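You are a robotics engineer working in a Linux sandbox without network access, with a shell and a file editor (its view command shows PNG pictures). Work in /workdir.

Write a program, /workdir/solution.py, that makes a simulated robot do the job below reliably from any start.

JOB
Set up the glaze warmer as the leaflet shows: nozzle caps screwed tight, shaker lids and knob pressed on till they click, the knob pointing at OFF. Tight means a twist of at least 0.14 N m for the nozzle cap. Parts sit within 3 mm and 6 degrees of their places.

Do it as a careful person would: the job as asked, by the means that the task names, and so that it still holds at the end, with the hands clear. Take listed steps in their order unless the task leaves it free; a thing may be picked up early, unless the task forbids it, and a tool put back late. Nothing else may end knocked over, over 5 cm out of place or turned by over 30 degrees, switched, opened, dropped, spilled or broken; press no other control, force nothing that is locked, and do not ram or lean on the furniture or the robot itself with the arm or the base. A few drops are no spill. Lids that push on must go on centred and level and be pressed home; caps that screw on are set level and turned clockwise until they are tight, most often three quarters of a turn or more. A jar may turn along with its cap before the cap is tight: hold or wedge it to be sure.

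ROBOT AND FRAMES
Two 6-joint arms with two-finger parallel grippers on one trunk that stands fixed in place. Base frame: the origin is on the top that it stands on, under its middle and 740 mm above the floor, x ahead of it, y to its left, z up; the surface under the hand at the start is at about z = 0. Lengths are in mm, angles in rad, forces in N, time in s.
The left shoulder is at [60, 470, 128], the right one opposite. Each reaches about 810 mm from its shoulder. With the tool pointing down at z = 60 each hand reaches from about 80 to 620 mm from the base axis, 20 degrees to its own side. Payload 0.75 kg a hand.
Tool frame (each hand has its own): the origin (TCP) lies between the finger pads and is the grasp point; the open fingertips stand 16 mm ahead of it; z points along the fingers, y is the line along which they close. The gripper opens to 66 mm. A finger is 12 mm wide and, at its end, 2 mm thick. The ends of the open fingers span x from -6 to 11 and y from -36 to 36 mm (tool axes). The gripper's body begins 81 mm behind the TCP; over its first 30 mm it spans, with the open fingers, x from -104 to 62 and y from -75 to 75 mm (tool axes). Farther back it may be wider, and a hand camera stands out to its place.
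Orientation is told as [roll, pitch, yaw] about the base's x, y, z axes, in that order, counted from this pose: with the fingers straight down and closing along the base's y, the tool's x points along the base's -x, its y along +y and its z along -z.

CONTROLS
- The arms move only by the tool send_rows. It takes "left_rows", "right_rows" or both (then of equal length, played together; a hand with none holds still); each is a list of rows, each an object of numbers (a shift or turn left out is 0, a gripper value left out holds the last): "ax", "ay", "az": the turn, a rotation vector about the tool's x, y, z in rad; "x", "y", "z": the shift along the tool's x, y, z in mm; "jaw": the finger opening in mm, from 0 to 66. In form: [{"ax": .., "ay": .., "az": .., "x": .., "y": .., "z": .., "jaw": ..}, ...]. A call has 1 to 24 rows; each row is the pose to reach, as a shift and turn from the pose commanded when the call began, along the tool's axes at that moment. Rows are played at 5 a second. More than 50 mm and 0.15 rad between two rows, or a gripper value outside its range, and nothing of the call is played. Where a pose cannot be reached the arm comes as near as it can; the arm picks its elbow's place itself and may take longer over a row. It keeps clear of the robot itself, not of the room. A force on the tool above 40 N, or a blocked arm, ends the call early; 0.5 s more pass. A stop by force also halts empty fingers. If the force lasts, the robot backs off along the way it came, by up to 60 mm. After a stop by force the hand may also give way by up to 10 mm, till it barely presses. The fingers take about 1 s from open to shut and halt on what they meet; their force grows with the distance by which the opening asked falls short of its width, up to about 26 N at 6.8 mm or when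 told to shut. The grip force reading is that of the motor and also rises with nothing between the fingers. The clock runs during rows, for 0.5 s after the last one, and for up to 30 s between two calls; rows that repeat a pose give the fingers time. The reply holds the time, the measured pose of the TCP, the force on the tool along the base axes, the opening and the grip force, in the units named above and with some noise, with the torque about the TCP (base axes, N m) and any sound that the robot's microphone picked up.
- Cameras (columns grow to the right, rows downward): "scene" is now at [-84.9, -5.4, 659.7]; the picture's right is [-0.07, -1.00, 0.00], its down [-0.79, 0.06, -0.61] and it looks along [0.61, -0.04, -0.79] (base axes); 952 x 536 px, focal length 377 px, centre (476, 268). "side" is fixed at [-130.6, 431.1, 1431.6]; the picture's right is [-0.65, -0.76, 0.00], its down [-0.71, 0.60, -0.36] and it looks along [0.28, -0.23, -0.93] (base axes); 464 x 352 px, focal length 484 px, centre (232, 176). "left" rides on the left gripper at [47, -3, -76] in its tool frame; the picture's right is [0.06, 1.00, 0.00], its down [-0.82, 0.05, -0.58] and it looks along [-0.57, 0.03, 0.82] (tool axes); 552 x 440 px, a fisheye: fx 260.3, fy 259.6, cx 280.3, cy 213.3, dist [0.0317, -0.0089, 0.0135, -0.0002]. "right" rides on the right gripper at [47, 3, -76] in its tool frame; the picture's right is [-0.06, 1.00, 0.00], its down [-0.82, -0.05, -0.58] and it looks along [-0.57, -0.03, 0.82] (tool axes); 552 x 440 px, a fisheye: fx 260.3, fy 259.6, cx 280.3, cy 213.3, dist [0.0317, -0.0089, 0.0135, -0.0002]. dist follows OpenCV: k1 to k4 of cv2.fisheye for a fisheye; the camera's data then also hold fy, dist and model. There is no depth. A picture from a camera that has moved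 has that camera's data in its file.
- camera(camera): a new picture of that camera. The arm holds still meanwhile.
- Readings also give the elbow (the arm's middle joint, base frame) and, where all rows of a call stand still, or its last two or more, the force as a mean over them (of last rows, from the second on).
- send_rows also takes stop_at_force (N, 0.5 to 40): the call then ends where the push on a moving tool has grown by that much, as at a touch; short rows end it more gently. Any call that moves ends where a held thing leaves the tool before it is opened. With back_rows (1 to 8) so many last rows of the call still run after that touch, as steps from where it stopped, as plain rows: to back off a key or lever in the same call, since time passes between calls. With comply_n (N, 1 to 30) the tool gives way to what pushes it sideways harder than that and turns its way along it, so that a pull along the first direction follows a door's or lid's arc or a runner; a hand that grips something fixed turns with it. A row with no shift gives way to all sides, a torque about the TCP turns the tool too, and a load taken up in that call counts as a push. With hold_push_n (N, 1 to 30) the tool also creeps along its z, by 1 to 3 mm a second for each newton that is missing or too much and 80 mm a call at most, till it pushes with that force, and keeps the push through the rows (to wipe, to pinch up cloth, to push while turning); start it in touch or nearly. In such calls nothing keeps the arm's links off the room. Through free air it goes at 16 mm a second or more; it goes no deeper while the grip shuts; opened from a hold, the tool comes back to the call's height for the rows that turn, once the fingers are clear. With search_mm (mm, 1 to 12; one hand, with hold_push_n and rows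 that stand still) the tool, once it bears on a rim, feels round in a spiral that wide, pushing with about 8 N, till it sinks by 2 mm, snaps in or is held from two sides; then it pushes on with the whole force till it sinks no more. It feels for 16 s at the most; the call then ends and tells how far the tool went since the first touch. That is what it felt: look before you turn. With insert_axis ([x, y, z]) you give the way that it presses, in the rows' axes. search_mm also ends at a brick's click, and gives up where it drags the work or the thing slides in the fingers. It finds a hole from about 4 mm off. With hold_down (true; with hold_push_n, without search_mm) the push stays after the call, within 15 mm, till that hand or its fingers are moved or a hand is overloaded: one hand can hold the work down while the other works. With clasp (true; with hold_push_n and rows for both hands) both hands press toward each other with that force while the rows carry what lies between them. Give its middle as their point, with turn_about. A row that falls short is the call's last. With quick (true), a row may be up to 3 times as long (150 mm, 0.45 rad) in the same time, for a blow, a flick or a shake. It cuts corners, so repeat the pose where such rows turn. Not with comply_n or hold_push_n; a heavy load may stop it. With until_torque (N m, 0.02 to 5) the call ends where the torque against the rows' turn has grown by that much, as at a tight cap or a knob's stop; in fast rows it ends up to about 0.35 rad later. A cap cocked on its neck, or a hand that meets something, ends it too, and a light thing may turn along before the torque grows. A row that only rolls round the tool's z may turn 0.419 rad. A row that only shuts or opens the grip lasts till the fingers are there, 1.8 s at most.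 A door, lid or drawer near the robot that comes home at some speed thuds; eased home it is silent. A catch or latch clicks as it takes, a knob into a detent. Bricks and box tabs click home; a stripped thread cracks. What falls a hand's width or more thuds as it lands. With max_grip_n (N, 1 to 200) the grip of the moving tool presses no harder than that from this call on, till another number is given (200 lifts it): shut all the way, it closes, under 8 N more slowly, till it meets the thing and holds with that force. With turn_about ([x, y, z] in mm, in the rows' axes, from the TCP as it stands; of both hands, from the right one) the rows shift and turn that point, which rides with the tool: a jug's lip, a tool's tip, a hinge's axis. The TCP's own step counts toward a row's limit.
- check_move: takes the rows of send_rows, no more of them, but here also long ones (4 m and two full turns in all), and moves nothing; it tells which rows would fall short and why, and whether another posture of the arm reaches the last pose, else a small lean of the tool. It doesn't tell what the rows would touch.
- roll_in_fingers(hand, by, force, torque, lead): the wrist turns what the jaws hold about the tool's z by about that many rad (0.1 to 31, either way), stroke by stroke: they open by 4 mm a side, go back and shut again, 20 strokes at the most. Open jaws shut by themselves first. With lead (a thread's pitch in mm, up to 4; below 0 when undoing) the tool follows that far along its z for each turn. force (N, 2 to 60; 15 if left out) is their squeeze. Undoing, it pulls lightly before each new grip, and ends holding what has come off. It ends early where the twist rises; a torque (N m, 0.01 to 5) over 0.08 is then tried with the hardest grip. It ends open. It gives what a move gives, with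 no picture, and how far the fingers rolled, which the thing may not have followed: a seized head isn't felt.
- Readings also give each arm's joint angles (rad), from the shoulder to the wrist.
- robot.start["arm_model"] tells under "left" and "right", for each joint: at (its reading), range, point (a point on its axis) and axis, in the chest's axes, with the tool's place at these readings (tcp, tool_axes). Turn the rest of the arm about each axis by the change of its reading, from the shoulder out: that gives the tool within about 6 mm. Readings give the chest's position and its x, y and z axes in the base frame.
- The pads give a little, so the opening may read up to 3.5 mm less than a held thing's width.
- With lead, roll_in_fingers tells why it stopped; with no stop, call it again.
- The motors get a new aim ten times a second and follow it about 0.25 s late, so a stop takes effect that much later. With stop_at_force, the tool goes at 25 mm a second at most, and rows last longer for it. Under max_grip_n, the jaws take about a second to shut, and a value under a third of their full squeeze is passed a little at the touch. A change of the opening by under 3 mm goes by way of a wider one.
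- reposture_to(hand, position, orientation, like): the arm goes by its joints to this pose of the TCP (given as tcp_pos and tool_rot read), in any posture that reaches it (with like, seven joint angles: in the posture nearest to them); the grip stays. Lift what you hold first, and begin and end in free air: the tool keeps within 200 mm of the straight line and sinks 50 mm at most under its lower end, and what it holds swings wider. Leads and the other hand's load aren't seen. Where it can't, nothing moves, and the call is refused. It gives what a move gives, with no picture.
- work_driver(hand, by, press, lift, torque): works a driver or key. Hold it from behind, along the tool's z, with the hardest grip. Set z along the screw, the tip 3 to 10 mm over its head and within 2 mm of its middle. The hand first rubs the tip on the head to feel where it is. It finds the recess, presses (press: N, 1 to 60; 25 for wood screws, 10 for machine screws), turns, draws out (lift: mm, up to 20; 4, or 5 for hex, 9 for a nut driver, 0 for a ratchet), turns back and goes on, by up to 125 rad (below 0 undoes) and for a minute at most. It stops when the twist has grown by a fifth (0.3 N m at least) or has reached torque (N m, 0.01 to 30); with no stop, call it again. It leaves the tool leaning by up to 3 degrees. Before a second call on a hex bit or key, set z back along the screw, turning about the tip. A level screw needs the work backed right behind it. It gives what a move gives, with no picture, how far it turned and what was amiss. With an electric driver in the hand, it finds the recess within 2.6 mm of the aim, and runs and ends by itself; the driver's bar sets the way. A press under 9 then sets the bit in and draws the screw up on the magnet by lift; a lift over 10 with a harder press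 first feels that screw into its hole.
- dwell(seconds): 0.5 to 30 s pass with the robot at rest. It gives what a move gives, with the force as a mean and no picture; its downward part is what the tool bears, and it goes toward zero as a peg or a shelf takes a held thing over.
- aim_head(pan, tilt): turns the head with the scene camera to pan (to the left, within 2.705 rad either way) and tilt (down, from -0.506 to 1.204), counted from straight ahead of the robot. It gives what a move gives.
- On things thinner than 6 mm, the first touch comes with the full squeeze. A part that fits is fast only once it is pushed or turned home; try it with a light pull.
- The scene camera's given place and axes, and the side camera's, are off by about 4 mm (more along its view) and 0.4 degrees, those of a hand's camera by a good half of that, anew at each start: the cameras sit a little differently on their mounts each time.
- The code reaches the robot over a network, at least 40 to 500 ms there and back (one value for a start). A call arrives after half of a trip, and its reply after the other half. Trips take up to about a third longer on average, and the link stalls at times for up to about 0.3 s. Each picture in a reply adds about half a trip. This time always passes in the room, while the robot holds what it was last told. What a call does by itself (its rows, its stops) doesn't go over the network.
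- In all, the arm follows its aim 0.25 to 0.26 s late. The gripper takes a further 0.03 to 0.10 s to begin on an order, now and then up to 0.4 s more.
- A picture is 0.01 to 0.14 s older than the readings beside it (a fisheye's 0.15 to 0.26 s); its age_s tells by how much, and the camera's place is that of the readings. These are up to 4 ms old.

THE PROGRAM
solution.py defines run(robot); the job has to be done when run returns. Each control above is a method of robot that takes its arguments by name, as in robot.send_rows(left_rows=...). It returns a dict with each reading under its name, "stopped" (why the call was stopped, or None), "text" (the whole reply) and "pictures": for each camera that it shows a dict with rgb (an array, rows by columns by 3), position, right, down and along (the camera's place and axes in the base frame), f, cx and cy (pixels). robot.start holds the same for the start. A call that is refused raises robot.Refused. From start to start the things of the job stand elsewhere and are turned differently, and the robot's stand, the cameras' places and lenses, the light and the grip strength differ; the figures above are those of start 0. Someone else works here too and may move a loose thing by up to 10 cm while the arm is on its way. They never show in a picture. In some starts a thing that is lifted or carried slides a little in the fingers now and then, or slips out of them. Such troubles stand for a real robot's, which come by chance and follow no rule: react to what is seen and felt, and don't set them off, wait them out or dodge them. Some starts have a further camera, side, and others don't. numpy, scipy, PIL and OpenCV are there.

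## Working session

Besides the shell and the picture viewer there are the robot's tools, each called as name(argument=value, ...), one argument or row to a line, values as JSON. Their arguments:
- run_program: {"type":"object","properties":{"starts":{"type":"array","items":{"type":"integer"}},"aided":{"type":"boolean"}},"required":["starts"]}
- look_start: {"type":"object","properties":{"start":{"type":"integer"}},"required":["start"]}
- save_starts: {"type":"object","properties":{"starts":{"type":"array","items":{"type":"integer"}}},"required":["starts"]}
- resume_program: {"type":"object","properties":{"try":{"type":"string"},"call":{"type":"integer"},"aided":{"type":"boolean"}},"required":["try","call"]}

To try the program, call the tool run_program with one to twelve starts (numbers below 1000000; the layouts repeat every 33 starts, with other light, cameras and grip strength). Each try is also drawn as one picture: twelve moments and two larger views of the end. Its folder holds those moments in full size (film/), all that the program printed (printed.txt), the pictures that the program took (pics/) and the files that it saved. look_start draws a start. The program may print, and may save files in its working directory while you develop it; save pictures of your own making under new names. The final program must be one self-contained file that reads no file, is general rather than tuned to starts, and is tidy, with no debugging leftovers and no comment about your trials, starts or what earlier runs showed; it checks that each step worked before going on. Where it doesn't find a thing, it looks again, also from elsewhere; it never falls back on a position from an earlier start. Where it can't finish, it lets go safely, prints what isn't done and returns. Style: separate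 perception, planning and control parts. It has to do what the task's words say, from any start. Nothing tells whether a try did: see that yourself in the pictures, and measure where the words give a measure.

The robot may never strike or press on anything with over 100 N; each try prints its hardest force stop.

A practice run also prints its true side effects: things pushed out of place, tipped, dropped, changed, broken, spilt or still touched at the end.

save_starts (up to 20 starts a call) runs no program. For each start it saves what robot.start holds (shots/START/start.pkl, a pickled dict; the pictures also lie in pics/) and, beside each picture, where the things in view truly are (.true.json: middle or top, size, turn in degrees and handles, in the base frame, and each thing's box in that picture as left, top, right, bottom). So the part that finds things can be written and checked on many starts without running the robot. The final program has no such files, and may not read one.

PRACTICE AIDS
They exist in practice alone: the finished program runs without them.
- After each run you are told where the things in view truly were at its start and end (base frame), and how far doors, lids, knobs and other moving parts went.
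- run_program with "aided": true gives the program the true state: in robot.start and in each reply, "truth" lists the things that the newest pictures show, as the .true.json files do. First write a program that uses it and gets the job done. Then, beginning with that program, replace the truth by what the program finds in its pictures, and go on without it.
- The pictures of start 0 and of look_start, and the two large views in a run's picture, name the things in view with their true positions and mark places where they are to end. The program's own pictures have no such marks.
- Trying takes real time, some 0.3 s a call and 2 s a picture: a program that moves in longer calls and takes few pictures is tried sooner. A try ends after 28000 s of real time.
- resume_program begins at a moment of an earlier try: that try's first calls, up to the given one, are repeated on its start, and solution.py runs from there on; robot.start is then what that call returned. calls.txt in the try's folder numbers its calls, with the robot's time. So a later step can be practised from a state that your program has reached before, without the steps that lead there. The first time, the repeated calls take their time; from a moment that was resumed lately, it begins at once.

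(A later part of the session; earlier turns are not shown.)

```bash
cd /workdir && cat src/g_plan.py
```

```text
# ======================================================================================
# Planning: clearance, grips, stop-overs and routes
# ======================================================================================

class Cloud:
    """Points on a moving shape, in clusters so that far ones can be skipped."""

    def __init__(self, points, count):
        seeds = farthest_apart(points, count)
        groups = [points[cdist(points, seeds).argmin(1) == k] for k in range(len(seeds))]
        self.points = np.array([np.resize(group, (max(map(len, groups)), 3)) for group in groups], np.float32)
        self.middles = (self.points.min(1) + self.points.max(1)) / 2
        self.radii = length(self.points - self.middles[:, None]).max(1)


@functools.cache
def finger_cloud(gap):
    tip, root = FINGER_SOLIDS
    points = np.r_[tip.corners, tip.points[tip.points[:, 2] > -36], farthest_apart(root.points, 30)] + Y * gap / 2
    return Cloud(np.r_[points, points * [1, -1, 1]], 12)


@functools.cache
def load_cloud(kind):
    return Cloud(kind.outside, 6)


GRIPPER_CLOUD = Cloud(np.vstack([box_points(box, 17) for box in GRIPPER_BOXES]), 24)
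FAR = 25.0


class Room:
    """Tells how far one arm and its load keep from everything else, up to FAR.  With `alone`, the other
    arm is taken to be parked."""

    def __init__(self, world, hand, without=(), alone=False):
        self.hand, other = hand, world.other(hand)
        posture = PARKED if alone else other.joints
        self.obstacles = [(world.warmer.pose, box) for box in ROOM_BOUNDS]
        self.obstacles += [(thing.pose, box) for thing in (world.warmer, world.leaflet, *world.standing())
                           if thing not in without for box in thing.kind.bounds]
        self.obstacles += [(other.tool_at(posture), (*box, 0)) for box in (*GRIPPER_BOXES, (-28, 28, -58, 58, -82, 16))]
        self.obstacles += [(pose(position=middle), (-radius, radius) * 3 + (radius,))
                           for middle, radius in zip(other.link_balls(posture)[8:], other.LINK_RADII[8:])]
        posts = sorted(ROBOT_POSTS, key=lambda post: post[1] * hand.chain.shoulder[1])
        self.obstacles += [(np.eye(4), (x - r, x + r, y - r, y + r, 0, top, r)) for x, y, r, top in posts]
        self.own_foot = sum(post[1] * hand.chain.shoulder[1] > 0 for post in posts)

    def gaps(self, cloud, poses):
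        """The distance of a cloud from each obstacle (columns) for each pose (rows)."""
        result = np.full((len(poses), len(self.obstacles)), FAR)
        middles = carry(poses, cloud.middles)
        for column, (frame, box) in enumerate(self.obstacles):
            back = inverse(frame)
            rows, groups = np.nonzero(box_distance(carry(back, middles), box) < cloud.radii + FAR)
            if len(rows):
                points = carry((back @ poses[rows]).astype(np.float32), cloud.points[groups])
                np.minimum.at(result[:, column], rows, box_distance(points, np.float32(box)).min(1))
        return result

    def body_gap(self, tools, joints):
        """The least distance of the gripper's body and of the arm, for each pose."""
        balls = self.hand.link_balls(joints)
        links = [(box_distance(carry(inverse(frame), balls), box) - self.hand.LINK_RADII).min(1)
                 for frame, box in self.obstacles[:-self.own_foot]]
        return np.minimum(np.min(links, axis=0), self.gaps(GRIPPER_CLOUD, tools).min(1))

    def least_gap(self, joints, opening):
        """The least distance of the whole arm and its load, for each posture."""
        hand, tools = self.hand, self.hand.tool_at(joints)
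        least = np.minimum(self.body_gap(tools, joints), self.gaps(finger_cloud(round(opening)), tools).min(1))
        return np.minimum(least, self.gaps(load_cloud(hand.load.kind), tools @ hand.hold).min(1)) if hand.load else least


def within_reach(hand, tool, pivot=PINCH):
    """Joint angles for a tool pose; where it is out of reach, the tool leans outward about `pivot`."""
    point = carry(tool, pivot)
    sideways = unit(cross(point - hand.chain.shoulder, Z))
    leans = turn(np.outer(np.linspace(0, 1, 40) ** 1.6 * 1.2, sideways))
    joints = hand.joints_for(pose(leans, point - leans @ point) @ tool)
    if abs(joints[0, 5]) > 2.5:
        joints[:, 5] = joints[0, 5] + wrapped(joints[:, 5] - joints[0, 5])
    slack = hand.chain.slack(joints * [1, 1, 1, 1, 1, 0])
    return np.clip(joints[np.minimum(slack, 0).argmax()], hand.chain.LOW, hand.chain.HIGH)


def straight(hand, start, end, pivot=PINCH):
    """Postures that take the tool from one pose to another, with `pivot` on a straight line."""
    start, end = (tool @ pose(position=pivot) for tool in (start, end))
    twist = twist_between(start, end)
    count = int(max(length(twist[3:]) / 12, length(twist[:3]) / 0.15)) + 1
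    path = np.array([within_reach(hand, twisted(start, twist * k / count) @ pose(position=-pivot), pivot)
                     for k in range(count + 1)])
    path[:, 5] = np.clip(np.unwrap(path[:, 5]), hand.chain.LOW[5], hand.chain.HIGH[5])
    return path


def finely(path, step=0.04):
    return np.vstack([path[:1]] + [np.linspace(a, b, int(abs((b - a) * [1, 1, 1, 0.6, 0.6, 0.3]).max() / step) + 2)[1:]
                                   for a, b in zip(path, path[1:])])


PARKED = np.array([0.0, -0.45, 1.55, 0.0, 1.75, 0.0])
# Shoulder, elbow, forearm roll and wrist pitch for swinging the arm round: held high, and drawn in.
RAISED, TUCKED = [-0.1, 1.2, 0, 1.85], [-0.75, 1.9, 0, 1.75]


def route(world, hand, goal, opening):
    """A path of postures to the goal that keeps as low as is safe, or None if all would hit something."""
    room, ends = Room(world, hand), np.array([hand.joints, goal])
    tools, best, least_lack = hand.tool_at(ends), None, np.inf
    at_ends = np.maximum(room.least_gap(ends, opening), [-np.inf, 0])
    rises = [straight(hand, tool, shifted(tool, Z * max(340 - tool[2, 3], 1))) for tool in tools]
    for rise, end in zip(rises, ends):
        rise[:, 5] = np.clip(rise[:, 5] - rise[0, 5] + end[5], hand.chain.LOW[5], hand.chain.HIGH[5])
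        rise[0] = end
    for swung, height in itertools.product((None, RAISED, TUCKED), range(min(int(tools[:, 2, 3].min()), 340), 370, 30)):
        up, down = (rise[:1 + max(int((height - tool[2, 3]) / 12), 0)] for rise, tool in zip(rises, tools))
        detour = [np.r_[q[0], swung, (up[-1, 5] + down[-1, 5]) / 2] for q in (up[-1], down[-1]) if swung]
        path = finely(np.array([*up, *detour, *down[::-1]]))
        places, gaps = hand.chain.forward(path)[:, :3, 3], room.least_gap(path, opening)
        wanted = np.min([gap - 3 + 0.3 * np.maximum(length(places - place) - 10, 0)
                         for gap, place in zip(at_ends, places[[0, -1]])], axis=0)
        lack = (np.minimum(wanted, 20) - gaps).max()
        if lack < least_lack - 1 and (gaps > np.minimum(wanted, 0) - 3).all():
            best, least_lack = path, lack
        if least_lack <= 0:
            break
    return best


def viewpoint(world, hand, target, distance):
    """A free posture in which a hand's camera has the target well above the fingertips, or None."""
    room, offset = Room(world, hand), (target - hand.chain.shoulder) * [1, 1, 0]
    sight = hand.mount[:3, 3] + distance * unit([-0.2, 0, 1])
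    for lean in np.clip((length(offset) - 200) / 448, -0.3, 0.3) + np.array([0, -0.2, 0.2, -0.4, -0.6]):
        rotation = about(2, heading(offset)) @ about(1, -lean) @ DOWN
        joints = within_reach(hand, pose(rotation, target - rotation @ sight), sight)
        wrist = hand.chain.links(joints)[2][-1]
        if (wrist - hand.chain.shoulder) @ unit(offset) > 70 and room.least_gap(joints[None], FULL_GAP)[0] > 20:
            return joints
    return None


def stand_off(room, tool, distance):
    """The tool's pose drawn back along its fingers, by `distance` or as far as there is room."""
    poses = tool @ pose(position=np.outer([1, 0.75, 0.5], -distance * Z))
    joints = np.array([within_reach(room.hand, drawn) for drawn in poses])
    return poses[np.minimum(room.body_gap(room.hand.tool_at(joints), joints), 10).argmax()]


def best_opening(room, tool, width):
    """How wide the fingers had best open round a part, between its neighbours."""
    openings = [min(width + extra, FULL_GAP) for extra in (22, 16, 12, 9)]
    return min(openings, key=lambda gap: crowding(room.gaps(finger_cloud(round(gap)), tool[None]), 8, np.inf).sum() - 0.1 * gap)


def turning(hand, tool, centre, angle, sink=0.0):
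    """Postures that turn the tool clockwise about the upright through `centre`, by `angle` or as far as
    the joints go, and the angle that they cover."""
    shares = np.linspace(0, 1, int(abs(angle) / 0.08) + 2)
    path = hand.joints_for(np.array([shifted(turned_about(tool, -angle * share * Z, centre), -sink * share * Z)
                                     for share in shares]))
    path[:, 5] = np.unwrap(np.r_[hand.joints[5], path[:, 5]])[1:]
    slack = hand.chain.slack(path)
    count = np.argmax(np.r_[slack < min(slack[0], 0.03) - 0.01, True])
    return np.clip(path[:count], hand.chain.LOW, hand.chain.HIGH), angle * shares[count - 1]


def screwing_grip(world, cap):
    """The hand, and its grip on a seated cap, that turn the cap farthest in one stroke."""
    options = []
    for hand in world.hands:
        room = Room(world, hand, without=[cap], alone=True)
        for grip in grips(*CAP_GRIP, (0,), (0, 4, 8, 12, 18)):
            tools = pose(about(2, -0.1 * np.arange(126)), cap.pose[:3, 3]) @ grip.pose
            joints = hand.joints_for(tools, 1)
            free = (hand.chain.slack(joints) > 0.12) & (room.least_gap(joints, grip.width + 14) > 2)
            blocked = np.flatnonzero(np.r_[True, ~free, True])
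            first, count = blocked[np.diff(blocked).argmax()], np.diff(blocked).max() - 1
            if count:
                merit = 0.1 * count + 2 * joints[first, 2] + 6 * tilt_of(grip.pose)
                options.append((merit, hand, Grip(inverse(cap.pose) @ tools[first], grip.width, 0)))
    return max(options, key=lambda option: option[0], default=(0, None, None))[1:]


@dataclass(eq=False)
class Stop:
    """A pose at which a part is taken or left.  It is let go in the pose `arrival` if that differs,
    and comes straight down over the last `depth`."""
    pose: np.ndarray
    arrival: np.ndarray = None
    depth: float = 6.0
    cost: float = 0.0
    strictness: float = 1.0


@dataclass(eq=False)
class Transfer:
    """One hand takes a part with a grip and leaves it at `stop`, with the tool at `release`."""
    hand: Hand
    grip: Grip
    stop: Stop
    release: np.ndarray
    cost: float


class Planner:
    """Finds the cheapest way of getting a part to its seat, if need be by setting it down on the way
    to stand it up or to pass it to the other hand."""
    STOP_COST = 5.0

    def __init__(self, world, part):
        self.world, self.part, self.kind = world, part, part.kind
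        holders = [hand for hand in world.hands if hand.load is part]
        choices = [Grip(inverse(hand.hold), hand.gap + 1.5, 0) for hand in holders] or self.kind.grips
        self.rooms = [Room(world, hand, without=[part], alone=True) for hand in holders or world.hands]
        self.grips = self.kind.spins[:, None] @ np.array([grip.pose for grip in choices])
        self.widths, self.penalties = np.array([(grip.width, grip.cost / 2) for grip in choices]).T

    def grip_costs(self, room, stops, taking):
        """The cost of each grip at each stop, indexed by stop, spin and grip."""
        hand = room.hand
        places = np.array([stop.pose if taking or stop.arrival is None else stop.arrival for stop in stops])
        tools = places[:, None, None] @ self.grips
        costs = np.full(tools.shape[:3], np.inf)
        index = np.array(np.nonzero((tools[..., 2, 2] < -0.45) & (abs(tools[..., 2, 1]) < 0.55)))
        index = index[:, hand.chain.slack(hand.chain.solve(tools[tuple(index)])) > -0.4]
        tools = tools[tuple(index)]
        if not len(tools):
            return costs
        depth = np.array([stop.depth for stop in stops])[index[0]]
        joints, above = hand.joints_for(tools, 1), hand.joints_for(shifted(tools, np.outer(depth + 4, Z)), 1)
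        slack = np.minimum(hand.chain.slack(joints), hand.chain.slack(above))
        keep = (slack > 0.02) & (abs(joints[:, 5]) < 2.7)
        index, tools, joints, slack = index[:, keep], tools[keep], joints[keep], slack[keep]
        strictness = np.array([stop.strictness for stop in stops])[index[0]]
        lean, stretch = np.arccos(-tools[:, 2, 2].clip(-1, 1)), np.maximum(1.1 - joints[:, 2], 0)
        total = strictness * ((lean / 0.6) ** 2 + 3 * stretch ** 2) + (tools[:, 2, 1] / 0.25) ** 2 \
            + 4 * np.maximum(1 - slack / 0.35, 0) ** 2 + 0.05 * joints[:, 5] ** 2 + 0.3 * joints[:, 3] ** 2
        total += crowding(room.body_gap(tools, joints) - 2, 14)
        for width in np.unique(self.widths):
            same = np.flatnonzero((self.widths[index[2]] == width) & np.isfinite(total))
            total[same] += crowding(room.gaps(finger_cloud(round(width + 9)), tools[same]), 8, 5).sum(1)
        costs[tuple(index)] = total
        return costs + self.penalties

    def spots(self, count):
        """Level places with room all round, spread over the table, with a cost for each."""
        places = lattice(np.arange(110, 520, 20), np.arange(-520, 521, 20), [0])
        rim = (self.kind.radius * 0.6 + 14) * about(2, np.arange(8) * np.pi / 4)[:, 0]
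        ground = self.world.ground(places[:, None] + rim)
        places[:, 2] = ground[:, 0]
        places = places[(np.ptp(ground, axis=1) == 0) & (ground[:, 0] <= BOARD_TOP)]
        free = np.min([box_distance(carry(inverse(frame), places * [1, 1, 0] + 15 * Z), box)
                       for frame, box in self.rooms[0].obstacles if frame is not self.world.warmer.pose or box[5] > BOARD_TOP], axis=0)
        free -= self.kind.radius * 0.6
        spots = []
        while len(spots) < count and free.max() > 22:
            best = (np.minimum(free, 60) - 0.04 * abs(places[:, 1])).argmax()
            spots.append((places[best], 3 * max(1 - free[best] / 60, 0)))
            free[length(places - places[best]) < 75] = -1e3
        return spots

    def stopovers(self, thorough):
        """Poses in which the part can be set down on the way: upright, and if `thorough` also lying."""
        kind, stops = self.kind, []
        for place, cost in self.spots(14):
            for rest in kind.rests[:2 if thorough and not kind.squat else 1]:
                turns = 8 if rest[2, 2] < 0.99 else max(12 // kind.folds, 1)
                for rotation in about(2, np.arange(turns) * np.pi / (4 if rest[2, 2] < 0.99 else 6)) @ rest:
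                    stops.append(Stop(self.world.lowered(kind, pose(rotation, place - rotation @ kind.centre)), cost=cost))
            if thorough and kind.squat:
                for upright, axis in itertools.product(stops[-turns::2], about(2, np.arange(6) * np.pi / 3)[:, 0]):
                    arrival = self.world.lowered(kind, turned_about(upright.pose, axis * 35 * DEG, place))
                    stops.append(Stop(upright.pose, arrival, cost=cost + 2))
        return stops

    def transfer(self, goal):
        """The first transfer of the best sequence, or None if there is none."""
        best = None
        for depth in range(3):
            if best is None or best.cost > depth * self.STOP_COST + 3:
                stops = self.stopovers(thorough=depth > 1) if depth else []
                best = self._cheapest([Stop(squared(self.part)), *stops, goal]) or best
        return best

    def onward(self, goal=None):
        """The transfer for a part that is already held: to the goal if that is easy, else to the table."""
        transfer = goal and self._easiest([goal])
        if transfer and transfer.cost < 3 * self.STOP_COST:
            return transfer
        hanging = about(2, np.arange(4) * np.pi / 2) @ DOWN @ self.rooms[0].hand.hold[:3, :3]
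        stops = self.stopovers(thorough=True)
        stops += [Stop(self.world.lowered(self.kind, pose(rotation, place - rotation @ self.kind.centre)), cost=cost + 20)
                  for place, cost in self.spots(14) for rotation in hanging]
        return self._easiest(stops) or transfer

    def _easiest(self, stops):
        costs = self.grip_costs(self.rooms[0], stops, False)[..., 0] + [[stop.cost] for stop in stops]
        if not np.isfinite(costs.min()):
            return None
        target, spin = np.unravel_index(costs.argmin(), costs.shape)
        stop = stops[target]
        left = (stop.pose if stop.arrival is None else stop.arrival) @ self.grips[spin, 0]
        return Transfer(self.rooms[0].hand, Grip(self.grips[0, 0], self.widths[0], 0), stop, left, costs.min())

    def _cheapest(self, stops):
        taking = np.array([self.grip_costs(room, stops[:-1], True) for room in self.rooms])
        leaving = np.array([self.grip_costs(room, stops[1:], False) for room in self.rooms])
        legs = taking.min(2)[:, :, None] + leaving.min(2)[:, None]
        tolls = np.array([stop.cost + self.STOP_COST for stop in stops[1:-1]] + [0])
        onward = np.r_[np.full(len(stops) - 2, np.inf), 0]
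        for _ in range(2):
            onward[:-1] = (legs.min((0, 3)) + tolls + onward).min(1)[1:]
        totals = legs[:, 0] + (tolls + onward)[:, None]
        if not np.isfinite(totals.min()):
            return None
        side, target, grip = np.unravel_index(totals.argmin(), totals.shape)
        stop = stops[target + 1]
        taken = stops[0].pose @ self.grips[taking[side, 0, :, grip].argmin(), grip]
        left = (stop.pose if stop.arrival is None else stop.arrival) @ self.grips[leaving[side, target, :, grip].argmin(), grip]
        return Transfer(self.world.hands[side], Grip(inverse(self.part.pose) @ taken, self.widths[grip], 0), stop, left, totals.min())


def crowding(gaps, comfortable, brush=0.0):
    """The cost of coming so close; an overlap by up to `brush` just nudges a thing aside."""
    return np.where(gaps > -brush, 4 * np.maximum(1 - gaps / comfortable, 0) ** 2 + 3 * np.maximum(-gaps, 0), np.inf)


def squared(part):
    """A part's pose; a round one is spun about its axis till its y axis is level."""
    return part.pose @ pose(about(2, heading(-part.pose[2]))) if part.kind.folds == ROUND else part.pose


# ======================================================================================
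# Planning: the leaflet's steps
# ======================================================================================

@dataclass(eq=False)
class Gate:
    """An opening that a part's foot meets `height` above its seat and is tried into by `stroke`.  A long
    part is slanted `along` and `across` itself so that one edge or corner goes in first; it is pushed
    against the walls and then levelled.  If its middle is `guided` already, it is turned instead of
    shifted across."""
    height: float
    stroke: float
    along: float = 0.0
    across: float = 0.0
    guided: bool = False

    def way_in(self, kind, seated, shoulder):
        """The part's poses from just above the opening into it."""
        slants, halves = np.array([self.along, self.across]), kind.bounds[0, [1, 3]]
        sides = np.sign(slants) * np.sign((shoulder - seated[:3, 3]) @ seated[:3, :2])

        def at(shares, up, outward):
            """The pose with these shares of the slants, and the lowest corner so far up and outward."""
            slopes, shift = slants * shares, sides * outward
            yaw = self.guided * sides[0] * shift[1] / halves[0]
            return seated @ pose(about(2, yaw) @ turn(cross(Z, np.r_[sides * slopes, 0])),
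                                 (shift[0], 0 if self.guided else shift[1], self.height + slopes @ halves + up))

        if not slants.any():
            return [at(0, 5, 0), at(0, -self.stroke, 0)]
        way = [at(1, 5, -3), at(1, -5, -3), at(1, -5, 2)]
        if self.along:
            return way + [at((1, 0), -5, (2, 1.5)), at(0, -self.stroke, (2, 0))]
        return way + [at(0, -self.stroke, 2)]


@dataclass(eq=False)
class Seat:
    """Where a part belongs: at `offset` in its host's frame.  `part` is the one that has been seen to
    sit there, and `done` tells that it is fast too."""
    label: str
    kind: Kind
    host: Thing
    offset: np.ndarray
    gates: list
    part: Thing = None
    done: bool = False

    @property
    def depth(self):
        return self.gates[0].height

    @property
    def pose(self):
        entry = self.host.pose @ shifted(self.offset, self.depth * Z)
        return pose(about(2, heading(entry[:3, 0])), entry[:3, 3] - self.depth * Z)

    def stop(self):
        return Stop(self.pose, depth=self.depth, strictness=1 if self.kind is THERMOMETER else 4)

    def nearest(self, place):
        return nearest_spin(self.kind, self.pose, place)

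    def foot_heights(self, place):
        """How far the points round the part's foot lie above their places."""
        return carry(place, self.kind.shell[self.kind.shell[:, 2] < 0.5])[:, 2] - self.pose[2, 3]


def seats_of(world):
    """The seats in the leaflet's order."""
    part = {thing.kind: thing for thing in world.parts}
    warmer, plate = world.warmer, part[PLATE]
    return [
        Seat("water insert", INSERT, warmer, pose(about(2, -np.pi / 2), (42.1, 0, 34)), [Gate(58, 15, 0.05, 0.14)]),
        Seat("well plate", PLATE, part[INSERT], pose(position=52 * Z), [Gate(34, 11, 0, 0.22), Gate(8.6, 9, 0.055, 0.12, True)]),
        Seat("thermometer", THERMOMETER, plate, pose(position=(88.7, 0, -38)), [Gate(42, 9)]),
        *[Seat(kind.name, kind, plate, pose(position=(x, 0, -48)), [Gate(52, 8)]) for kind, x in zip(BOTTLES, WELLS)],
        *[Seat(f"cap of the {kind.name}", CAP, part[kind], pose(position=111 * Z), [Gate(7, 7)]) for kind in BOTTLES],
        *[Seat(kind.name, kind, warmer, pose(position=ring), [Gate(11, 7)]) for kind, ring in zip(SHAKERS, RINGS)],
        *[Seat(f"lid of the {kind.name}", LID, part[kind], pose(position=52 * Z), [Gate(8, 7)]) for kind in SHAKERS],
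        Seat("heat knob", KNOB, warmer, pose(about(2, np.pi), SHAFT + 2 * Z), [Gate(10, 7)])]
```

```bash
cd /workdir && cat src/d_world.py src/f_eyes.py
```

```text
# ======================================================================================
# Perception: what is known of the hands and of the table
# ======================================================================================

class Drift:
    """How far a tool truly lies from where its motors read it, as a twist that varies smoothly with
    the joint angles: a Gaussian process that learns from the hand's pictures."""
    FRAMES = ((1.2 * DEG, 3), (1.8 * DEG, 4), (1.5 * DEG, 2), (1.2 * DEG, 1.5))
    RIPPLES = ((0.9, 0.8 * DEG, 4.0), (0.15, 0.12 * DEG, 0.6))
    WEIGHTS = np.array([0.7, 1, 1, 1, 1, 0.35])
    MEMORY = 70

    def __init__(self, chain):
        self.chain = chain
        self.joints, self.rows, self.values = np.zeros((0, 6)), np.zeros((0, 6, 6)), np.zeros((0, 6))
        self.pulls, self.steady, self.precision = np.zeros((0, 6)), np.zeros(6 * len(self.FRAMES)), np.zeros((0, 0))
        self.latest = np.zeros(6)

    def _basis(self, joints):
        """Twists that are constant in the base, the turret, the wrist and the tool."""
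        tool = self.chain.forward(joints)[..., :3, :3]
        frames = (np.eye(3), about(2, self.chain.sense * joints[..., 0]),
                  tool @ about(2, -self.chain.sense * joints[..., 5]), tool)
        basis = np.zeros(joints.shape + (6 * len(frames),))
        for k, (frame, (turns, shifts)) in enumerate(zip(frames, self.FRAMES)):
            basis[..., :3, 6 * k:6 * k + 3], basis[..., 3:, 6 * k + 3:6 * k + 6] = turns * frame, shifts * frame
        return basis

    def _ripples(self, first, second):
        square = cdist(first * self.WEIGHTS, second * self.WEIGHTS, "sqeuclidean")
        return [(np.exp(-0.5 * square / width ** 2), spread(turns, shifts)) for width, turns, shifts in self.RIPPLES]

    def _covariance(self, first, second):
        steady = self._basis(first).reshape(-1, len(self.steady)) @ self._basis(second).reshape(-1, len(self.steady)).T
        return steady + sum(np.kron(near, size) for near, size in self._ripples(first, second))

    def _noise(self, joints):
        jacobian = 0.0005 * self.chain.jacobian(joints)
        return jacobian @ jacobian.T + spread(0.02 * DEG, 0.1)

    def at(self, joints):
        flat = joints.reshape(-1, 6)
        ripple = sum(near @ self.pulls @ size for near, size in self._ripples(flat, self.joints))
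        nearness = np.exp(-0.5 * cdist(flat, self.joints[-1:], "sqeuclidean") / 0.4 ** 2).sum(1, keepdims=True)
        return (self._basis(flat) @ self.steady + ripple + nearness * self.latest).reshape(joints.shape)

    def doubt(self, joints):
        link = self._covariance(joints[None], self.joints)
        return self._covariance(joints[None], joints[None]) + self._noise(joints) - link @ self.precision @ link.T

    def learn(self, joints, before, after):
        """Takes in what a picture added: `before` and `after` are the twist's mean and covariance."""
        scale = np.r_[[DEG] * 3, 1, 1, 1]
        old, new = (np.linalg.inv(doubt / np.outer(scale, scale)) for _, doubt in (before, after))
        gains, axes = np.linalg.eigh(new - old)
        gains = np.sqrt(np.maximum(gains, 1e-4))
        rows = gains[:, None] * axes.T / scale
        value = rows @ before[0] + np.where(gains > 0.02, axes.T @ new @ ((after[0] - before[0]) / scale) / gains, 0)
        keep = np.flatnonzero((length((self.joints - joints) * self.WEIGHTS) > 0.02)
                              | (length(self.rows[:, :, 3:]).sum(1) > 3 * length(rows[:, 3:]).sum()))
        if len(keep) >= self.MEMORY:
            apart = cdist(self.joints[keep], self.joints[keep]) + 9 * np.tri(len(keep))
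            keep = np.delete(keep, apart[:-8].min(1).argmin())
        self.joints, self.rows, self.values = (np.r_[known[keep], [fresh]] for known, fresh in
                                               ((self.joints, joints), (self.rows, rows), (self.values, value)))
        rows = block_diag(*self.rows)
        prior = self._covariance(self.joints, self.joints) + block_diag(*map(self._noise, self.joints))
        gain = np.linalg.solve(rows @ prior @ rows.T + np.eye(len(rows)), rows).T
        self.precision, self.pulls = gain @ rows, (gain @ self.values.ravel()).reshape(-1, 6)
        self.steady = np.einsum("nij,ni->j", self._basis(self.joints), self.pulls)
        self.latest = self.latest + after[0] - self.at(joints)


def box_points(box, pitch):
    """Points on the surface of a box (x0, x1, y0, y1, z0, z1)."""
    ends = np.reshape(box[:6], (3, 2))
    points = lattice(*(np.linspace(a, b, int(np.ceil((b - a) / pitch)) + 1) for a, b in ends))
    return points[((points == ends[:, 0]) | (points == ends[:, 1])).any(1)]


class Hand:
    """An arm as it is read and as it truly stands, and what it holds.  `hold` is the load's pose in
    the tool's frame as last seen, `seized` the one in which it was gripped or to which it has slid."""
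    LINK_RADII = np.repeat([40, 38, 44], [8, 8, 3])

    def __init__(self, name, start):
        self.name = name
        self.chain = Chain(np.add(start["chest position"], start["arm_model"][name]["point"][1]))
        self.drift = Drift(self.chain)
        self.load, self.hold, self.seized = None, np.eye(4), np.eye(4)
        self.read(start)
        self.mount = self.told_mount = inverse(self.chain.forward(self.joints)) @ camera_pose(start["pictures"][name])

    def read(self, reply):
        """Takes in a reply's readings; the tool's pose sharpens the coarse joint angles."""
        roll, pitch, yaw = reply[f"{self.name}_tool_rot"]
        reading = pose(about(2, yaw) @ about(1, pitch) @ about(0, roll) @ DOWN, reply[f"{self.name}_tcp_pos"])
        joints = np.delete(reply[f"{self.name}_joint angles"], 2)
        weights = np.repeat([1 / 0.0004, 1 / 0.12], 3)
        rows = self.chain.jacobian(joints) * weights[:, None]
        miss = twist_between(self.chain.forward(joints), reading) * weights
        self.joints = joints + np.linalg.solve(rows.T @ rows + np.eye(6) / 0.001 ** 2, rows.T @ miss)
        self.gap = reply[f"{self.name}_finger_gap"]
        self.twist = -reading[:3, 2] @ reply[f"{self.name}_torque"]

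    def take_hold(self, part, seen):
        """Notes that the fingers hold a part at about the pose `seen`; they square it to their pads."""
        holds = [nearest_spin(part.kind, inverse(grip.pose), seen) for grip in part.kind.grips]
        moves = [twist_between(pose(position=PINCH), seen @ inverse(hold) @ pose(position=PINCH)) for hold in holds]
        best = np.argmin(length(moves * np.repeat([60, 1], 3)))
        hold = shifted(turned_about(holds[best], moves[best][1] * Y, PINCH), moves[best][3:] * [1, 0, 1])
        self.load, self.hold, self.seized, part.seated = part, hold, hold.copy(), False

    def tool_at(self, joints):
        return twisted(self.chain.forward(joints), self.drift.at(joints))

    @property
    def tool(self):
        return self.tool_at(self.joints)

    def joints_for(self, tools, rounds=3):
        """The joint readings at which the tool truly has these poses."""
        joints = self.chain.solve(tools)
        for _ in range(rounds):
            joints = self.chain.solve(twisted(tools, -self.drift.at(np.maximum(joints, self.chain.LOW))))
        return joints

    def link_balls(self, joints):
        """Middles of the balls, of LINK_RADII, that enclose the arm up to the gripper's motor."""
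        tool, axes, places = self.chain.links(joints)
        shoulder, elbow, wrist = (places[..., k, None, :] for k in (1, 2, 3))
        upper = elbow - shoulder
        crank = 0.96 * upper - 0.19 * cross(axes[..., 1, None, :], upper)
        shares = np.linspace(0, 1, 8)[:, None]
        return np.concatenate([shoulder + (0.1 + 0.9 * shares) * crank, elbow + shares * (wrist - elbow),
                               wrist + shares[1:4] * 105 * tool[..., None, :3, 2]], axis=-2)


class Thing(Body):
    """One of the things on the table.  It is `known` once it has been seen, until it is missed."""

    def __init__(self, kind, place=None):
        super().__init__(kind.solids, np.eye(4) if place is None else place)
        self.kind, self.known, self.seated, self.support = kind, place is not None, False, np.nan

    @property
    def centre(self):
        return carry(self.pose, self.kind.centre)


class World:
    """The warmer, the things round it and the two hands."""

    def __init__(self, start):
        self.hands = [Hand(name, start) for name in ("left", "right")]
        self.warmer, self.leaflet = Thing(WARMER), Thing(LEAFLET)
        self.parts = [Thing(kind) for kind in (INSERT, PLATE, *BOTTLES, *SHAKERS, KNOB, THERMOMETER, *[CAP, LID] * 3)]
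        self.robot = Body([lathe([(radius, 0, UNKNOWN), (radius, top, UNKNOWN), (0, top, UNKNOWN)], (x, y, 0), 3, 500)
                           for x, y, radius, top in ROBOT_POSTS], np.eye(4))

    def other(self, hand):
        return self.hands[1 - self.hands.index(hand)]

    def standing(self):
        """The parts whose place is known and that no hand holds."""
        return [part for part in self.parts if part.known and all(part is not hand.load for hand in self.hands)]

    def scenery(self):
        return [thing for thing in (self.warmer, self.leaflet) if thing.known] + self.standing() + [self.robot]

    def ground(self, points):
        """The height of whatever would bear a thing at these points."""
        height = np.zeros(points.shape[:-1])
        if self.warmer.known:
            local = carry(inverse(self.warmer.pose), points)
            for box in WARMER.bounds[:GROUND_BOXES]:
                height[footprint_distance(local, box) < 0] = box[5]
        return height

    def lowered(self, kind, poses):
        """The poses, moved up or down till the thing touches the ground."""
        points = carry(poses, kind.outside)
        return shifted(poses, (self.ground(points) - points[..., 2]).max(-1)[..., None] * Z)

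    def nearest_rest(self, kind, place):
        """The pose nearest to this one in which the thing lies flat."""
        up = place[2, :3]
        spins = about(2, [-heading(-up)]) if kind.folds == ROUND else kind.spins[:, :3, :3]
        ups = np.array([(rest @ spin)[2] for rest in kind.rests for spin in spins])
        level = turned_about(place, swing(place[:3, :3] @ ups[(ups @ up).argmax()], Z), carry(place, kind.centre))
        return self.lowered(kind, level)


# ======================================================================================
# Perception: taking pictures and keeping the world up to date
# ======================================================================================

SEARCH_ORDER = [[INSERT], [PLATE], BOTTLES, SHAKERS, [LID, CAP], [KNOB], [THERMOMETER]]
STANDARDS = (0.6, 0.55, 0.47)
# How far a load may be from where it was gripped, about the pinch: if it sits firm, and if it slides.
FIRM = spread([0.8 * DEG, 0.7 * DEG, 0.25 * DEG], [0.6, 0.3, 0.6])
SLIDE = spread([2 * DEG, 10 * DEG, 0.5 * DEG], [4, 0.5, 5])


def snug(kind):
    """How far a part may be from the middle of its seat when it sits in it."""
    return spread([0.3 / kind.radius, 0.3 / kind.radius, 2 / kind.radius], [0.8, 0.8, 0.6 if kind.squat else 0.2])


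def blot(picture, points, margin):
    """Marks the convex shape round some points as unusable in a picture."""
    if (((points - picture.eye) @ picture.pose[:3, 2]) > 1).all() or picture.lens is not None:
        mask = np.zeros(picture.valid.shape, np.uint8)
        outline = cv2.convexHull(np.clip(picture.project(points), -3000, 3000).astype(np.int32))
        cv2.fillConvexPoly(mask, outline, 1)
        cv2.polylines(mask, [outline], True, 1, 2 * margin + 1)
        picture.valid &= mask == 0


def blot_arm(picture, hand, own):
    """Marks what an arm hides as unusable; `own` tells that the picture is from its own camera."""
    tool = picture.pose @ inverse(hand.mount) if own else hand.tool
    ahead = own or unit(tool[:3, 3] - picture.eye) @ picture.pose[:3, 2] > 0.2
    for side, piece in itertools.product((-1, 1), FINGER_SOLIDS if ahead else ()):
        points = np.r_[piece.corners, piece.points]
        blot(picture, carry(tool, (points + Y * hand.gap / 2) * [1, side, 1]), 4 if own else 10)
    for box in GRIPPER_BOXES if ahead and not own else ():
        blot(picture, carry(tool, box_points(box, 200)), 10)
    mask = np.zeros(picture.valid.shape, np.uint8)
    mask[GRIPPER_ROW:] = own
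    for middle, radius in zip(hand.link_balls(hand.joints)[:12 if own else None], hand.LINK_RADII):
        if unit(middle - picture.eye) @ picture.pose[:3, 2] > 0.3:
            outline = picture.project(middle + radius * unit(box_points((-1, 1) * 3, 1)))
            cv2.fillConvexPoly(mask, cv2.convexHull(np.clip(outline, -3000, 3000).astype(np.int32)), 1)
    picture.valid &= mask == 0


def calibrate_mount(hand, pictures):
    """Finds where a hand's camera truly sits from the dark outlines of the fingers.  `pictures` are
    pairs of a picture and the gap between the fingers."""
    shares = np.linspace(0, 1, 8)[:, None, None]
    lines = (FINGER_LINES[:, 0] + shares * (FINGER_LINES[:, 1] - FINGER_LINES[:, 0])).reshape(-1, 3)
    along = np.tile(unit(FINGER_LINES[:, 1] - FINGER_LINES[:, 0]), (len(shares), 1))
    deviations = np.repeat([0.22 * DEG, 2.0], 3)

    def traced(error, shift=0.0):
        back = inverse(twisted(hand.told_mount, error * deviations))
        return np.array([[picture.project(carry(picture.pose @ back, (lines + shift * along + Y * gap / 2) * [1, side, 1]))
                          for side in (-1, 1)] for picture, gap in pictures])

    error = np.zeros(6)
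    for reach in (18, 10, 5, 3):
        pixels = traced(error)
        outward = unit(traced(error, 0.1) - pixels)[..., ::-1] * [[[1, -1]], [[-1, 1]]]
        steps = np.arange(-reach, reach + 0.1, 0.25)
        grey = np.array([sample(picture.contrast[..., 0].copy(), rows.reshape(-1, len(steps), 2)) - 30 for (picture, _), rows
                         in zip(pictures, pixels[..., None, :] + steps[:, None] * outward[..., None, :])])
        rise = ((grey[..., 14:] - grey[..., 8:-6]) * (grey[..., :-14] < 70)).reshape(pixels.shape[:-1] + (-1,))
        edges = pixels + steps[11:-3][rise.argmax(-1)][..., None] * outward
        outward *= (rise.max(-1) > 15)[..., None]
        error = least_squares(lambda guess: np.r_[((traced(guess) - edges) * outward).sum(-1).ravel(), 0.7 * guess],
                              error, loss="soft_l1", f_scale=0.7, max_nfev=15).x
    hand.mount = twisted(hand.told_mount, error * deviations)


class Eyes:
    """Takes pictures and keeps the world in step with them."""

    def __init__(self, call, world):
        self.call, self.world = call, world

    def _take(self, camera):
        return Picture(self.call("camera", camera=camera)["pictures"][camera])

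    def _in_view(self, picture, things, share=0.3):
        return [thing for thing in things
                if picture.shows(picture.project(carry(thing.pose, thing.kind.outside))).mean() > share]

    def overview(self):
        """A picture from the head, aligned with the warmer; None if the warmer isn't found.  If the
        warmer has been moved, the parts in it go along and the others have to be sought again."""
        world, picture = self.world, self._take("scene")
        told, before, known = picture.pose, world.warmer.pose, world.warmer.known
        for hand in world.hands:
            blot_arm(picture, hand, own=False)
        if known:
            fit([(picture, world.warmer)], [picture], world.scenery(), (4, 2.5, 1.5, 1))
            if Contour(picture, world.warmer, world.scenery()).support() > 0.5:
                return picture
        picture.pose, picture.doubt = told, CAMERA_DOUBT
        if not find_warmer(world, picture):
            world.warmer.pose, world.warmer.known = before, known
            return None
        for part in world.standing():
            part.pose, part.known = world.warmer.pose @ inverse(before) @ part.pose, part.seated
        return picture

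    def confirm(self, hand, part):
        """Whether a part is seen to sit where it has been seated.  If it isn't, it is sought round there."""
        place, part.doubt = part.pose, snug(part.kind)
        picture, scenery = self.look(hand, [part]), self.world.scenery()
        settled = part.pose, part.doubt
        part.doubt = spread(5 * DEG, 4)
        fit([(picture, part)], [part], scenery, (5, 3, 2, 1.3, 1))
        loose, miss = self._support(picture, part, scenery), twist_between(nearest_spin(part.kind, place, part.pose), part.pose)
        #D note(' confirm %.2f %.2f' % (part.support, loose), twist_between(place, settled[0])/UN, miss/UN)
        if part.support < 0.33 or loose > part.support + 0.12 and (length(miss[:3]) > 4 * DEG or length(miss[3:]) > 3.5):
            part.seated, part.known = False, loose > 0.6
            self.search([picture], [part], part.centre, 130)
        else:
            part.pose, part.doubt = settled
        return part.seated

    def look(self, hand, focus=()):
        """A picture from a hand.  It corrects the hand's pose, its load's, and those of the `focus` things."""
        picture = self._take(hand.name)
        if hand.mount is hand.told_mount:
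            calibrate_mount(hand, [(picture, hand.gap)])
        picture.pose = hand.tool @ hand.mount
        for arm in self.world.hands:
            blot_arm(picture, arm, own=arm is hand)
        if hand.load:
            self._follow_load(hand, picture)
        for part in dict.fromkeys(self._follow_hand(hand, picture, list(focus))):
            if not part.seated:
                part.known = False
                self.search([picture], [part], part.centre, 130)
                #D note('   MISSED', part.kind.name, 'refound' if part.known else 'lost', part.centre)
        return picture

    def _follow_load(self, hand, picture):
        """Fits the load where it was gripped; if it fits clearly better elsewhere, it has slid."""
        tool, load, scenery = hand.tool, hand.load, self.world.scenery()
        axes = block_diag(tool[:3, :3], tool[:3, :3])

        def doubt_at(point, doubt):
            arm = lever(point - carry(tool, PINCH)) @ axes
            return arm @ doubt @ arm.T

        def fitted(start, doubt, blurs):
            load.pose, load.doubt = start, doubt_at(start[:3, 3], doubt)
            fit([(picture, load)], [load], scenery, blurs)
            return Contour(picture, load, scenery).support(), inverse(tool) @ load.pose

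        load.pose = expected = tool @ hand.seized
        twist = best_twist(picture, [load], scenery, doubt_at(picture.eye, SLIDE))
        slid = [fitted(start, SLIDE / 3, (4, 2.5, 1.5, 1))
                for start in (expected, picture.pose @ inverse(twisted(picture.pose, twist)) @ expected)]
        load.support, hand.hold = fitted(tool @ hand.seized, FIRM, (2.5, 1.5, 1))
        if max(support for support, _ in slid) < 0.6 > load.support:
            slid += [fitted(turned_about(expected, angle * DEG * tool[:3, 1], carry(tool, PINCH)), SLIDE / 2, (7, 4, 2.5, 1.5, 1))
                     for angle in (-80, -60, -45, -30, -15, 15, 30, 45, 60, 80)]
        support, hold = max(slid, key=lambda result: result[0])
        #D note('   load %.2f' % load.support, twist_between(hand.seized, hand.hold)/UN, '%.2f' % support, twist_between(hand.seized, hold)/UN)
        if support > load.support + 0.07:
            hand.take_hold(load, hold)
            load.support, hand.hold = support, hold
        load.pose = tool @ hand.hold
        for box in load.kind.bounds:
            points = np.vstack([solid.points for solid in load.solids])
            blot(picture, carry(load.pose, points[box_distance(points, box) < 0.5]), 3)

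    def _follow_hand(self, hand, picture, focus):
        """Fits the camera to the warmer and the nearest parts; a part that isn't there is missed."""
        world, told, scenery = self.world, picture.pose, self.world.scenery()
        before = hand.drift.at(hand.joints), 2 * hand.drift.doubt(hand.joints) + spread(0.1 * DEG, 0.5)
        arm = lever(picture.eye - hand.tool[:3, 3])
        doubt = arm @ before[1] @ arm.T
        # Little but glare shows of the insert once it sits in the warmer.
        plain = [part for part in world.standing() if part in focus or not (part.seated and part.kind is INSERT)]
        marks = sorted(self._in_view(picture, plain, 0.15),
                       key=lambda part: (part not in focus, length(part.centre - picture.eye)))[:7]
        priors = {part: (part.pose, part.doubt + (spread(0.1 * DEG, 0.12) if part.seated else spread([0, 0, DEG], [1, 1, 0])))
                  for part in marks}
        start = twisted(told, best_twist(picture, [world.warmer, *marks], scenery, doubt + spread(0, 1)))
        while True:
            picture.pose, picture.doubt = start, doubt
            fit([(picture, thing) for thing in (world.warmer, *marks)], [picture, *self._reset(marks, priors)],
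                scenery, (3.5, 2, 1.3, 1), means={picture: told})
            for part in (world.warmer, *marks):
                part.support = self._support(picture, part, scenery)
            absent = [part for part in marks if part.support < 0.33]
            #D note('   look', hand.name[0], twist_between(told, picture.pose)/UN, 'sd', np.sqrt(np.diag(picture.doubt))/UN, ' '.join(f'{p.kind.name[:4]}{p.support:.2f}' for p in (world.warmer, *marks)))
            if not absent:
                break
            marks = [part for part in marks if part not in self._reset(absent, priors)]
        back = np.linalg.inv(arm)
        after = twist_between(hand.chain.forward(hand.joints), picture.pose @ inverse(hand.mount)), back @ picture.doubt @ back.T
        if not world.warmer.support < 0.4:
            hand.drift.learn(hand.joints, before, after)
        return [part for part in self._in_view(picture, priors, 0.6) if part not in marks] \
            + [part for part in focus if part not in marks]

    @staticmethod
    def _reset(parts, priors):
        for part in parts:
            part.pose, part.doubt = priors[part]
        return parts

    @staticmethod
    def _support(picture, thing, scenery):
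        """The share of a thing's contour that lies on edges; NaN if too little of it is in view."""
        contour = Contour(picture, thing, scenery)
        return contour.support(1.5) if contour.extent.sum() > (400 if thing.kind is WARMER else 60) else np.nan

    def search(self, pictures, parts, near=(0, 0, 0), within=np.inf):
        """Looks for missing parts in pictures: the large and plain ones first, and ever less strictly."""
        world = self.world
        bodies = world.scenery() + [Body([TABLE_TOP], world.warmer.pose)]
        search = Search(world, [Evidence(picture, bodies) for picture in pictures])
        for standard, group in itertools.product(STANDARDS, SEARCH_ORDER):
            search.find([part for part in parts if part.kind in group], standard, near, within)
        return search
```

```bash
cd /workdir && grep -E "TURN|TEXT|PRINT" runs/008_start28/notes.txt | cut -c1-230 | head -120
```

```text
197 356  TURN None 1.40 lag 5.2 twist 0.05 gap 31.9 31.0
199 362  TURN None 2.79 lag 8.4 twist 0.06 gap 31.9 31.5
201 368  TURN None 4.19 lag 5.6 twist 0.08 gap 31.9 31.8
203 374  TURN None 5.58 lag 7.1 twist 0.06 gap 31.9 31.5
210 389  TURN regrip 5.58 lag 2.9 twist 0.01 gap 31.3 33.0
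212 396  TURN None 6.98 lag 6.2 twist 0.05 gap 31.3 32.9
214 402  TURN stopped in row 12 (left hand): the torque grew by the amount asked; the commanded pose is now the measured one 7.87 lag -0.0 twist -0.02 gap 31.3 33.1
217 411  TURN None 9.27 lag 8.1 twist 0.02 gap 31.3 33.0
218 413  TURN rest 9.27 lag 8.2 twist 0.05 gap 31.3 32.9
250 468  TURN None 1.40 lag 7.9 twist 0.07 gap 31.3 33.0
252 473  TURN None 2.81 lag 1.9 twist 0.02 gap 31.3 33.0
254 478  TURN None 4.20 lag 10.4 twist 0.06 gap 31.3 32.9
256 483  TURN None 5.61 lag 5.1 twist 0.09 gap 31.3 32.8
264 500  TURN regrip 5.61 lag -1.4 twist -0.03 gap 32.1 32.6
266 505  TURN None 7.01 lag 5.6 twist 0.07 gap 32.1 33.0
268 510  TURN None 8.40 lag 8.4 twist 0.11 gap 32.1 33.1
269 511  TURN None 8.55 lag 3.7 twist 0.06 gap 32.1 32.9
270 513  TURN None 8.70 lag 11.2 twist 0.06 gap 32.1 33.3
271 515  TURN None 8.85 lag 6.1 twist 0.07 gap 32.1 33.1
273 517  TURN None 8.99 lag 7.6 twist 0.05 gap 32.1 33.2
274 519  TURN None 9.14 lag 9.4 twist 0.06 gap 32.1 32.9
275 520  TURN None 9.29 lag 9.4 twist 0.09 gap 32.1 32.6
276 522  TURN None 9.43 lag 6.1 twist 0.06 gap 32.1 33.0
277 524  TURN None 9.58 lag 8.8 twist 0.06 gap 32.1 32.9
279 526  TURN None 9.72 lag 11.3 twist 0.11 gap 32.1 32.8
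280 528  TURN None 9.87 lag 9.7 twist 0.12 gap 32.1 32.6
281 529  TURN None 10.01 lag 10.8 twist 0.09 gap 32.1 33.2
282 531  TURN None 10.16 lag 9.5 twist 0.05 gap 32.1 32.8
283 532  TURN None 10.31 lag 9.8 twist 0.07 gap 32.1 33.1
285 535  TURN None 10.45 lag 6.6 twist 0.08 gap 32.1 33.0
286 536  TURN None 10.60 lag 8.4 twist 0.06 gap 32.1 32.7
287 538  TURN None 10.75 lag 6.4 twist 0.10 gap 32.1 33.0
288 540  TURN None 10.90 lag 7.8 twist 0.07 gap 32.1 33.0
289 541  TURN None 11.05 lag 5.9 twist 0.04 gap 32.1 33.2
297 559  TURN regrip 11.05 lag -0.7 twist -0.03 gap 31.4 33.0
298 560  TURN None 11.20 lag 8.8 twist 0.03 gap 31.4 32.9
299 562  TURN None 11.35 lag 8.2 twist 0.05 gap 31.4 32.9
300 563  TURN None 11.50 lag 8.8 twist 0.05 gap 31.4 32.6
301 565  TURN None 11.65 lag 3.8 twist 0.06 gap 31.2 33.2
303 568  TURN None 11.80 lag 8.7 twist 0.05 gap 31.2 33.0
304 569  TURN None 11.95 lag 8.1 twist 0.08 gap 31.2 33.1
305 571  TURN None 12.09 lag 9.3 twist 0.06 gap 31.2 33.3
306 573  TURN None 12.24 lag 6.3 twist 0.09 gap 31.2 32.8
307 574  TURN None 12.39 lag 12.2 twist 0.18 gap 31.2 33.1
309 576  TURN None 12.53 lag 17.4 twist 0.25 gap 31.3 32.9
311 579  TURN None 12.66 lag 23.2 twist 0.33 gap 31.3 32.7
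313 581  TURN None 12.79 lag 25.7 twist 0.37 gap 30.9 32.8
315 584  TURN None 12.90 lag 45.5 twist 0.62 gap 31.6 33.1
317 586  TURN None 13.02 lag 32.8 twist 0.47 gap 31.8 33.0
318 588  TURN rest 13.02 lag 30.9 twist 0.43 gap 31.8 32.8
352 648  TURN None 1.39 lag 8.8 twist 0.05 gap 31.7 33.4
354 656  TURN None 2.78 lag 10.0 twist 0.09 gap 31.7 32.5
356 660  TURN None 4.17 lag 8.7 twist 0.07 gap 31.8 33.0
358 668  TURN None 5.56 lag 8.3 twist 0.05 gap 31.8 33.0
364 682  TURN regrip 5.56 lag -2.8 twist 0.04 gap 31.1 32.4
366 690  TURN None 6.95 lag 4.8 twist -0.01 gap 31.1 32.8
368 698  TURN None 8.35 lag 5.8 twist 0.06 gap 31.0 33.0
370 704  TURN None 9.74 lag 9.3 twist 0.10 gap 31.0 33.0
372 711  TURN None 11.14 lag 3.9 twist 0.10 gap 31.0 32.9
380 728  TURN regrip 11.14 lag 0.8 twist 0.00 gap 31.6 32.4
382 734  TURN None 12.52 lag 18.0 twist 0.25 gap 31.6 33.3
384 740  TURN None 13.89 lag 24.4 twist 0.36 gap 31.6 33.2
385 742  TURN rest 13.89 lag 24.4 twist 0.28 gap 31.6 33.1
477 896 TEXT send_rows heard: snap
499 932 TEXT send_rows heard: snap
518 960 TEXT send_rows heard: snap
545 1026 PRINT the heat knob has slid in the fingers
548 1037 PRINT stopped in row 12 (right hand): the force on the tool passed its limit at 40 N (the readings are from after th
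552 1045 TEXT send_rows right hand out of reach, approached as far as the arm can: row 14 (row 14: the arm would meet the robot's body; short by 1.0 mm and 0.07 rad)
553 1046 TEXT send_rows right hand out of reach, approached as far as the arm can: row 2 (row 2: the arm would meet the robot's body; short by 2.0 mm and 0.087 rad)
581 1088 TEXT send_rows heard: snap
582 1089 TEXT send_rows heard: pop
587 1100 PRINT The glaze warmer is set up.
587 1100 PRINT real 2391 waiting 2119 calls 587 pics 192 clock 1099.8
```

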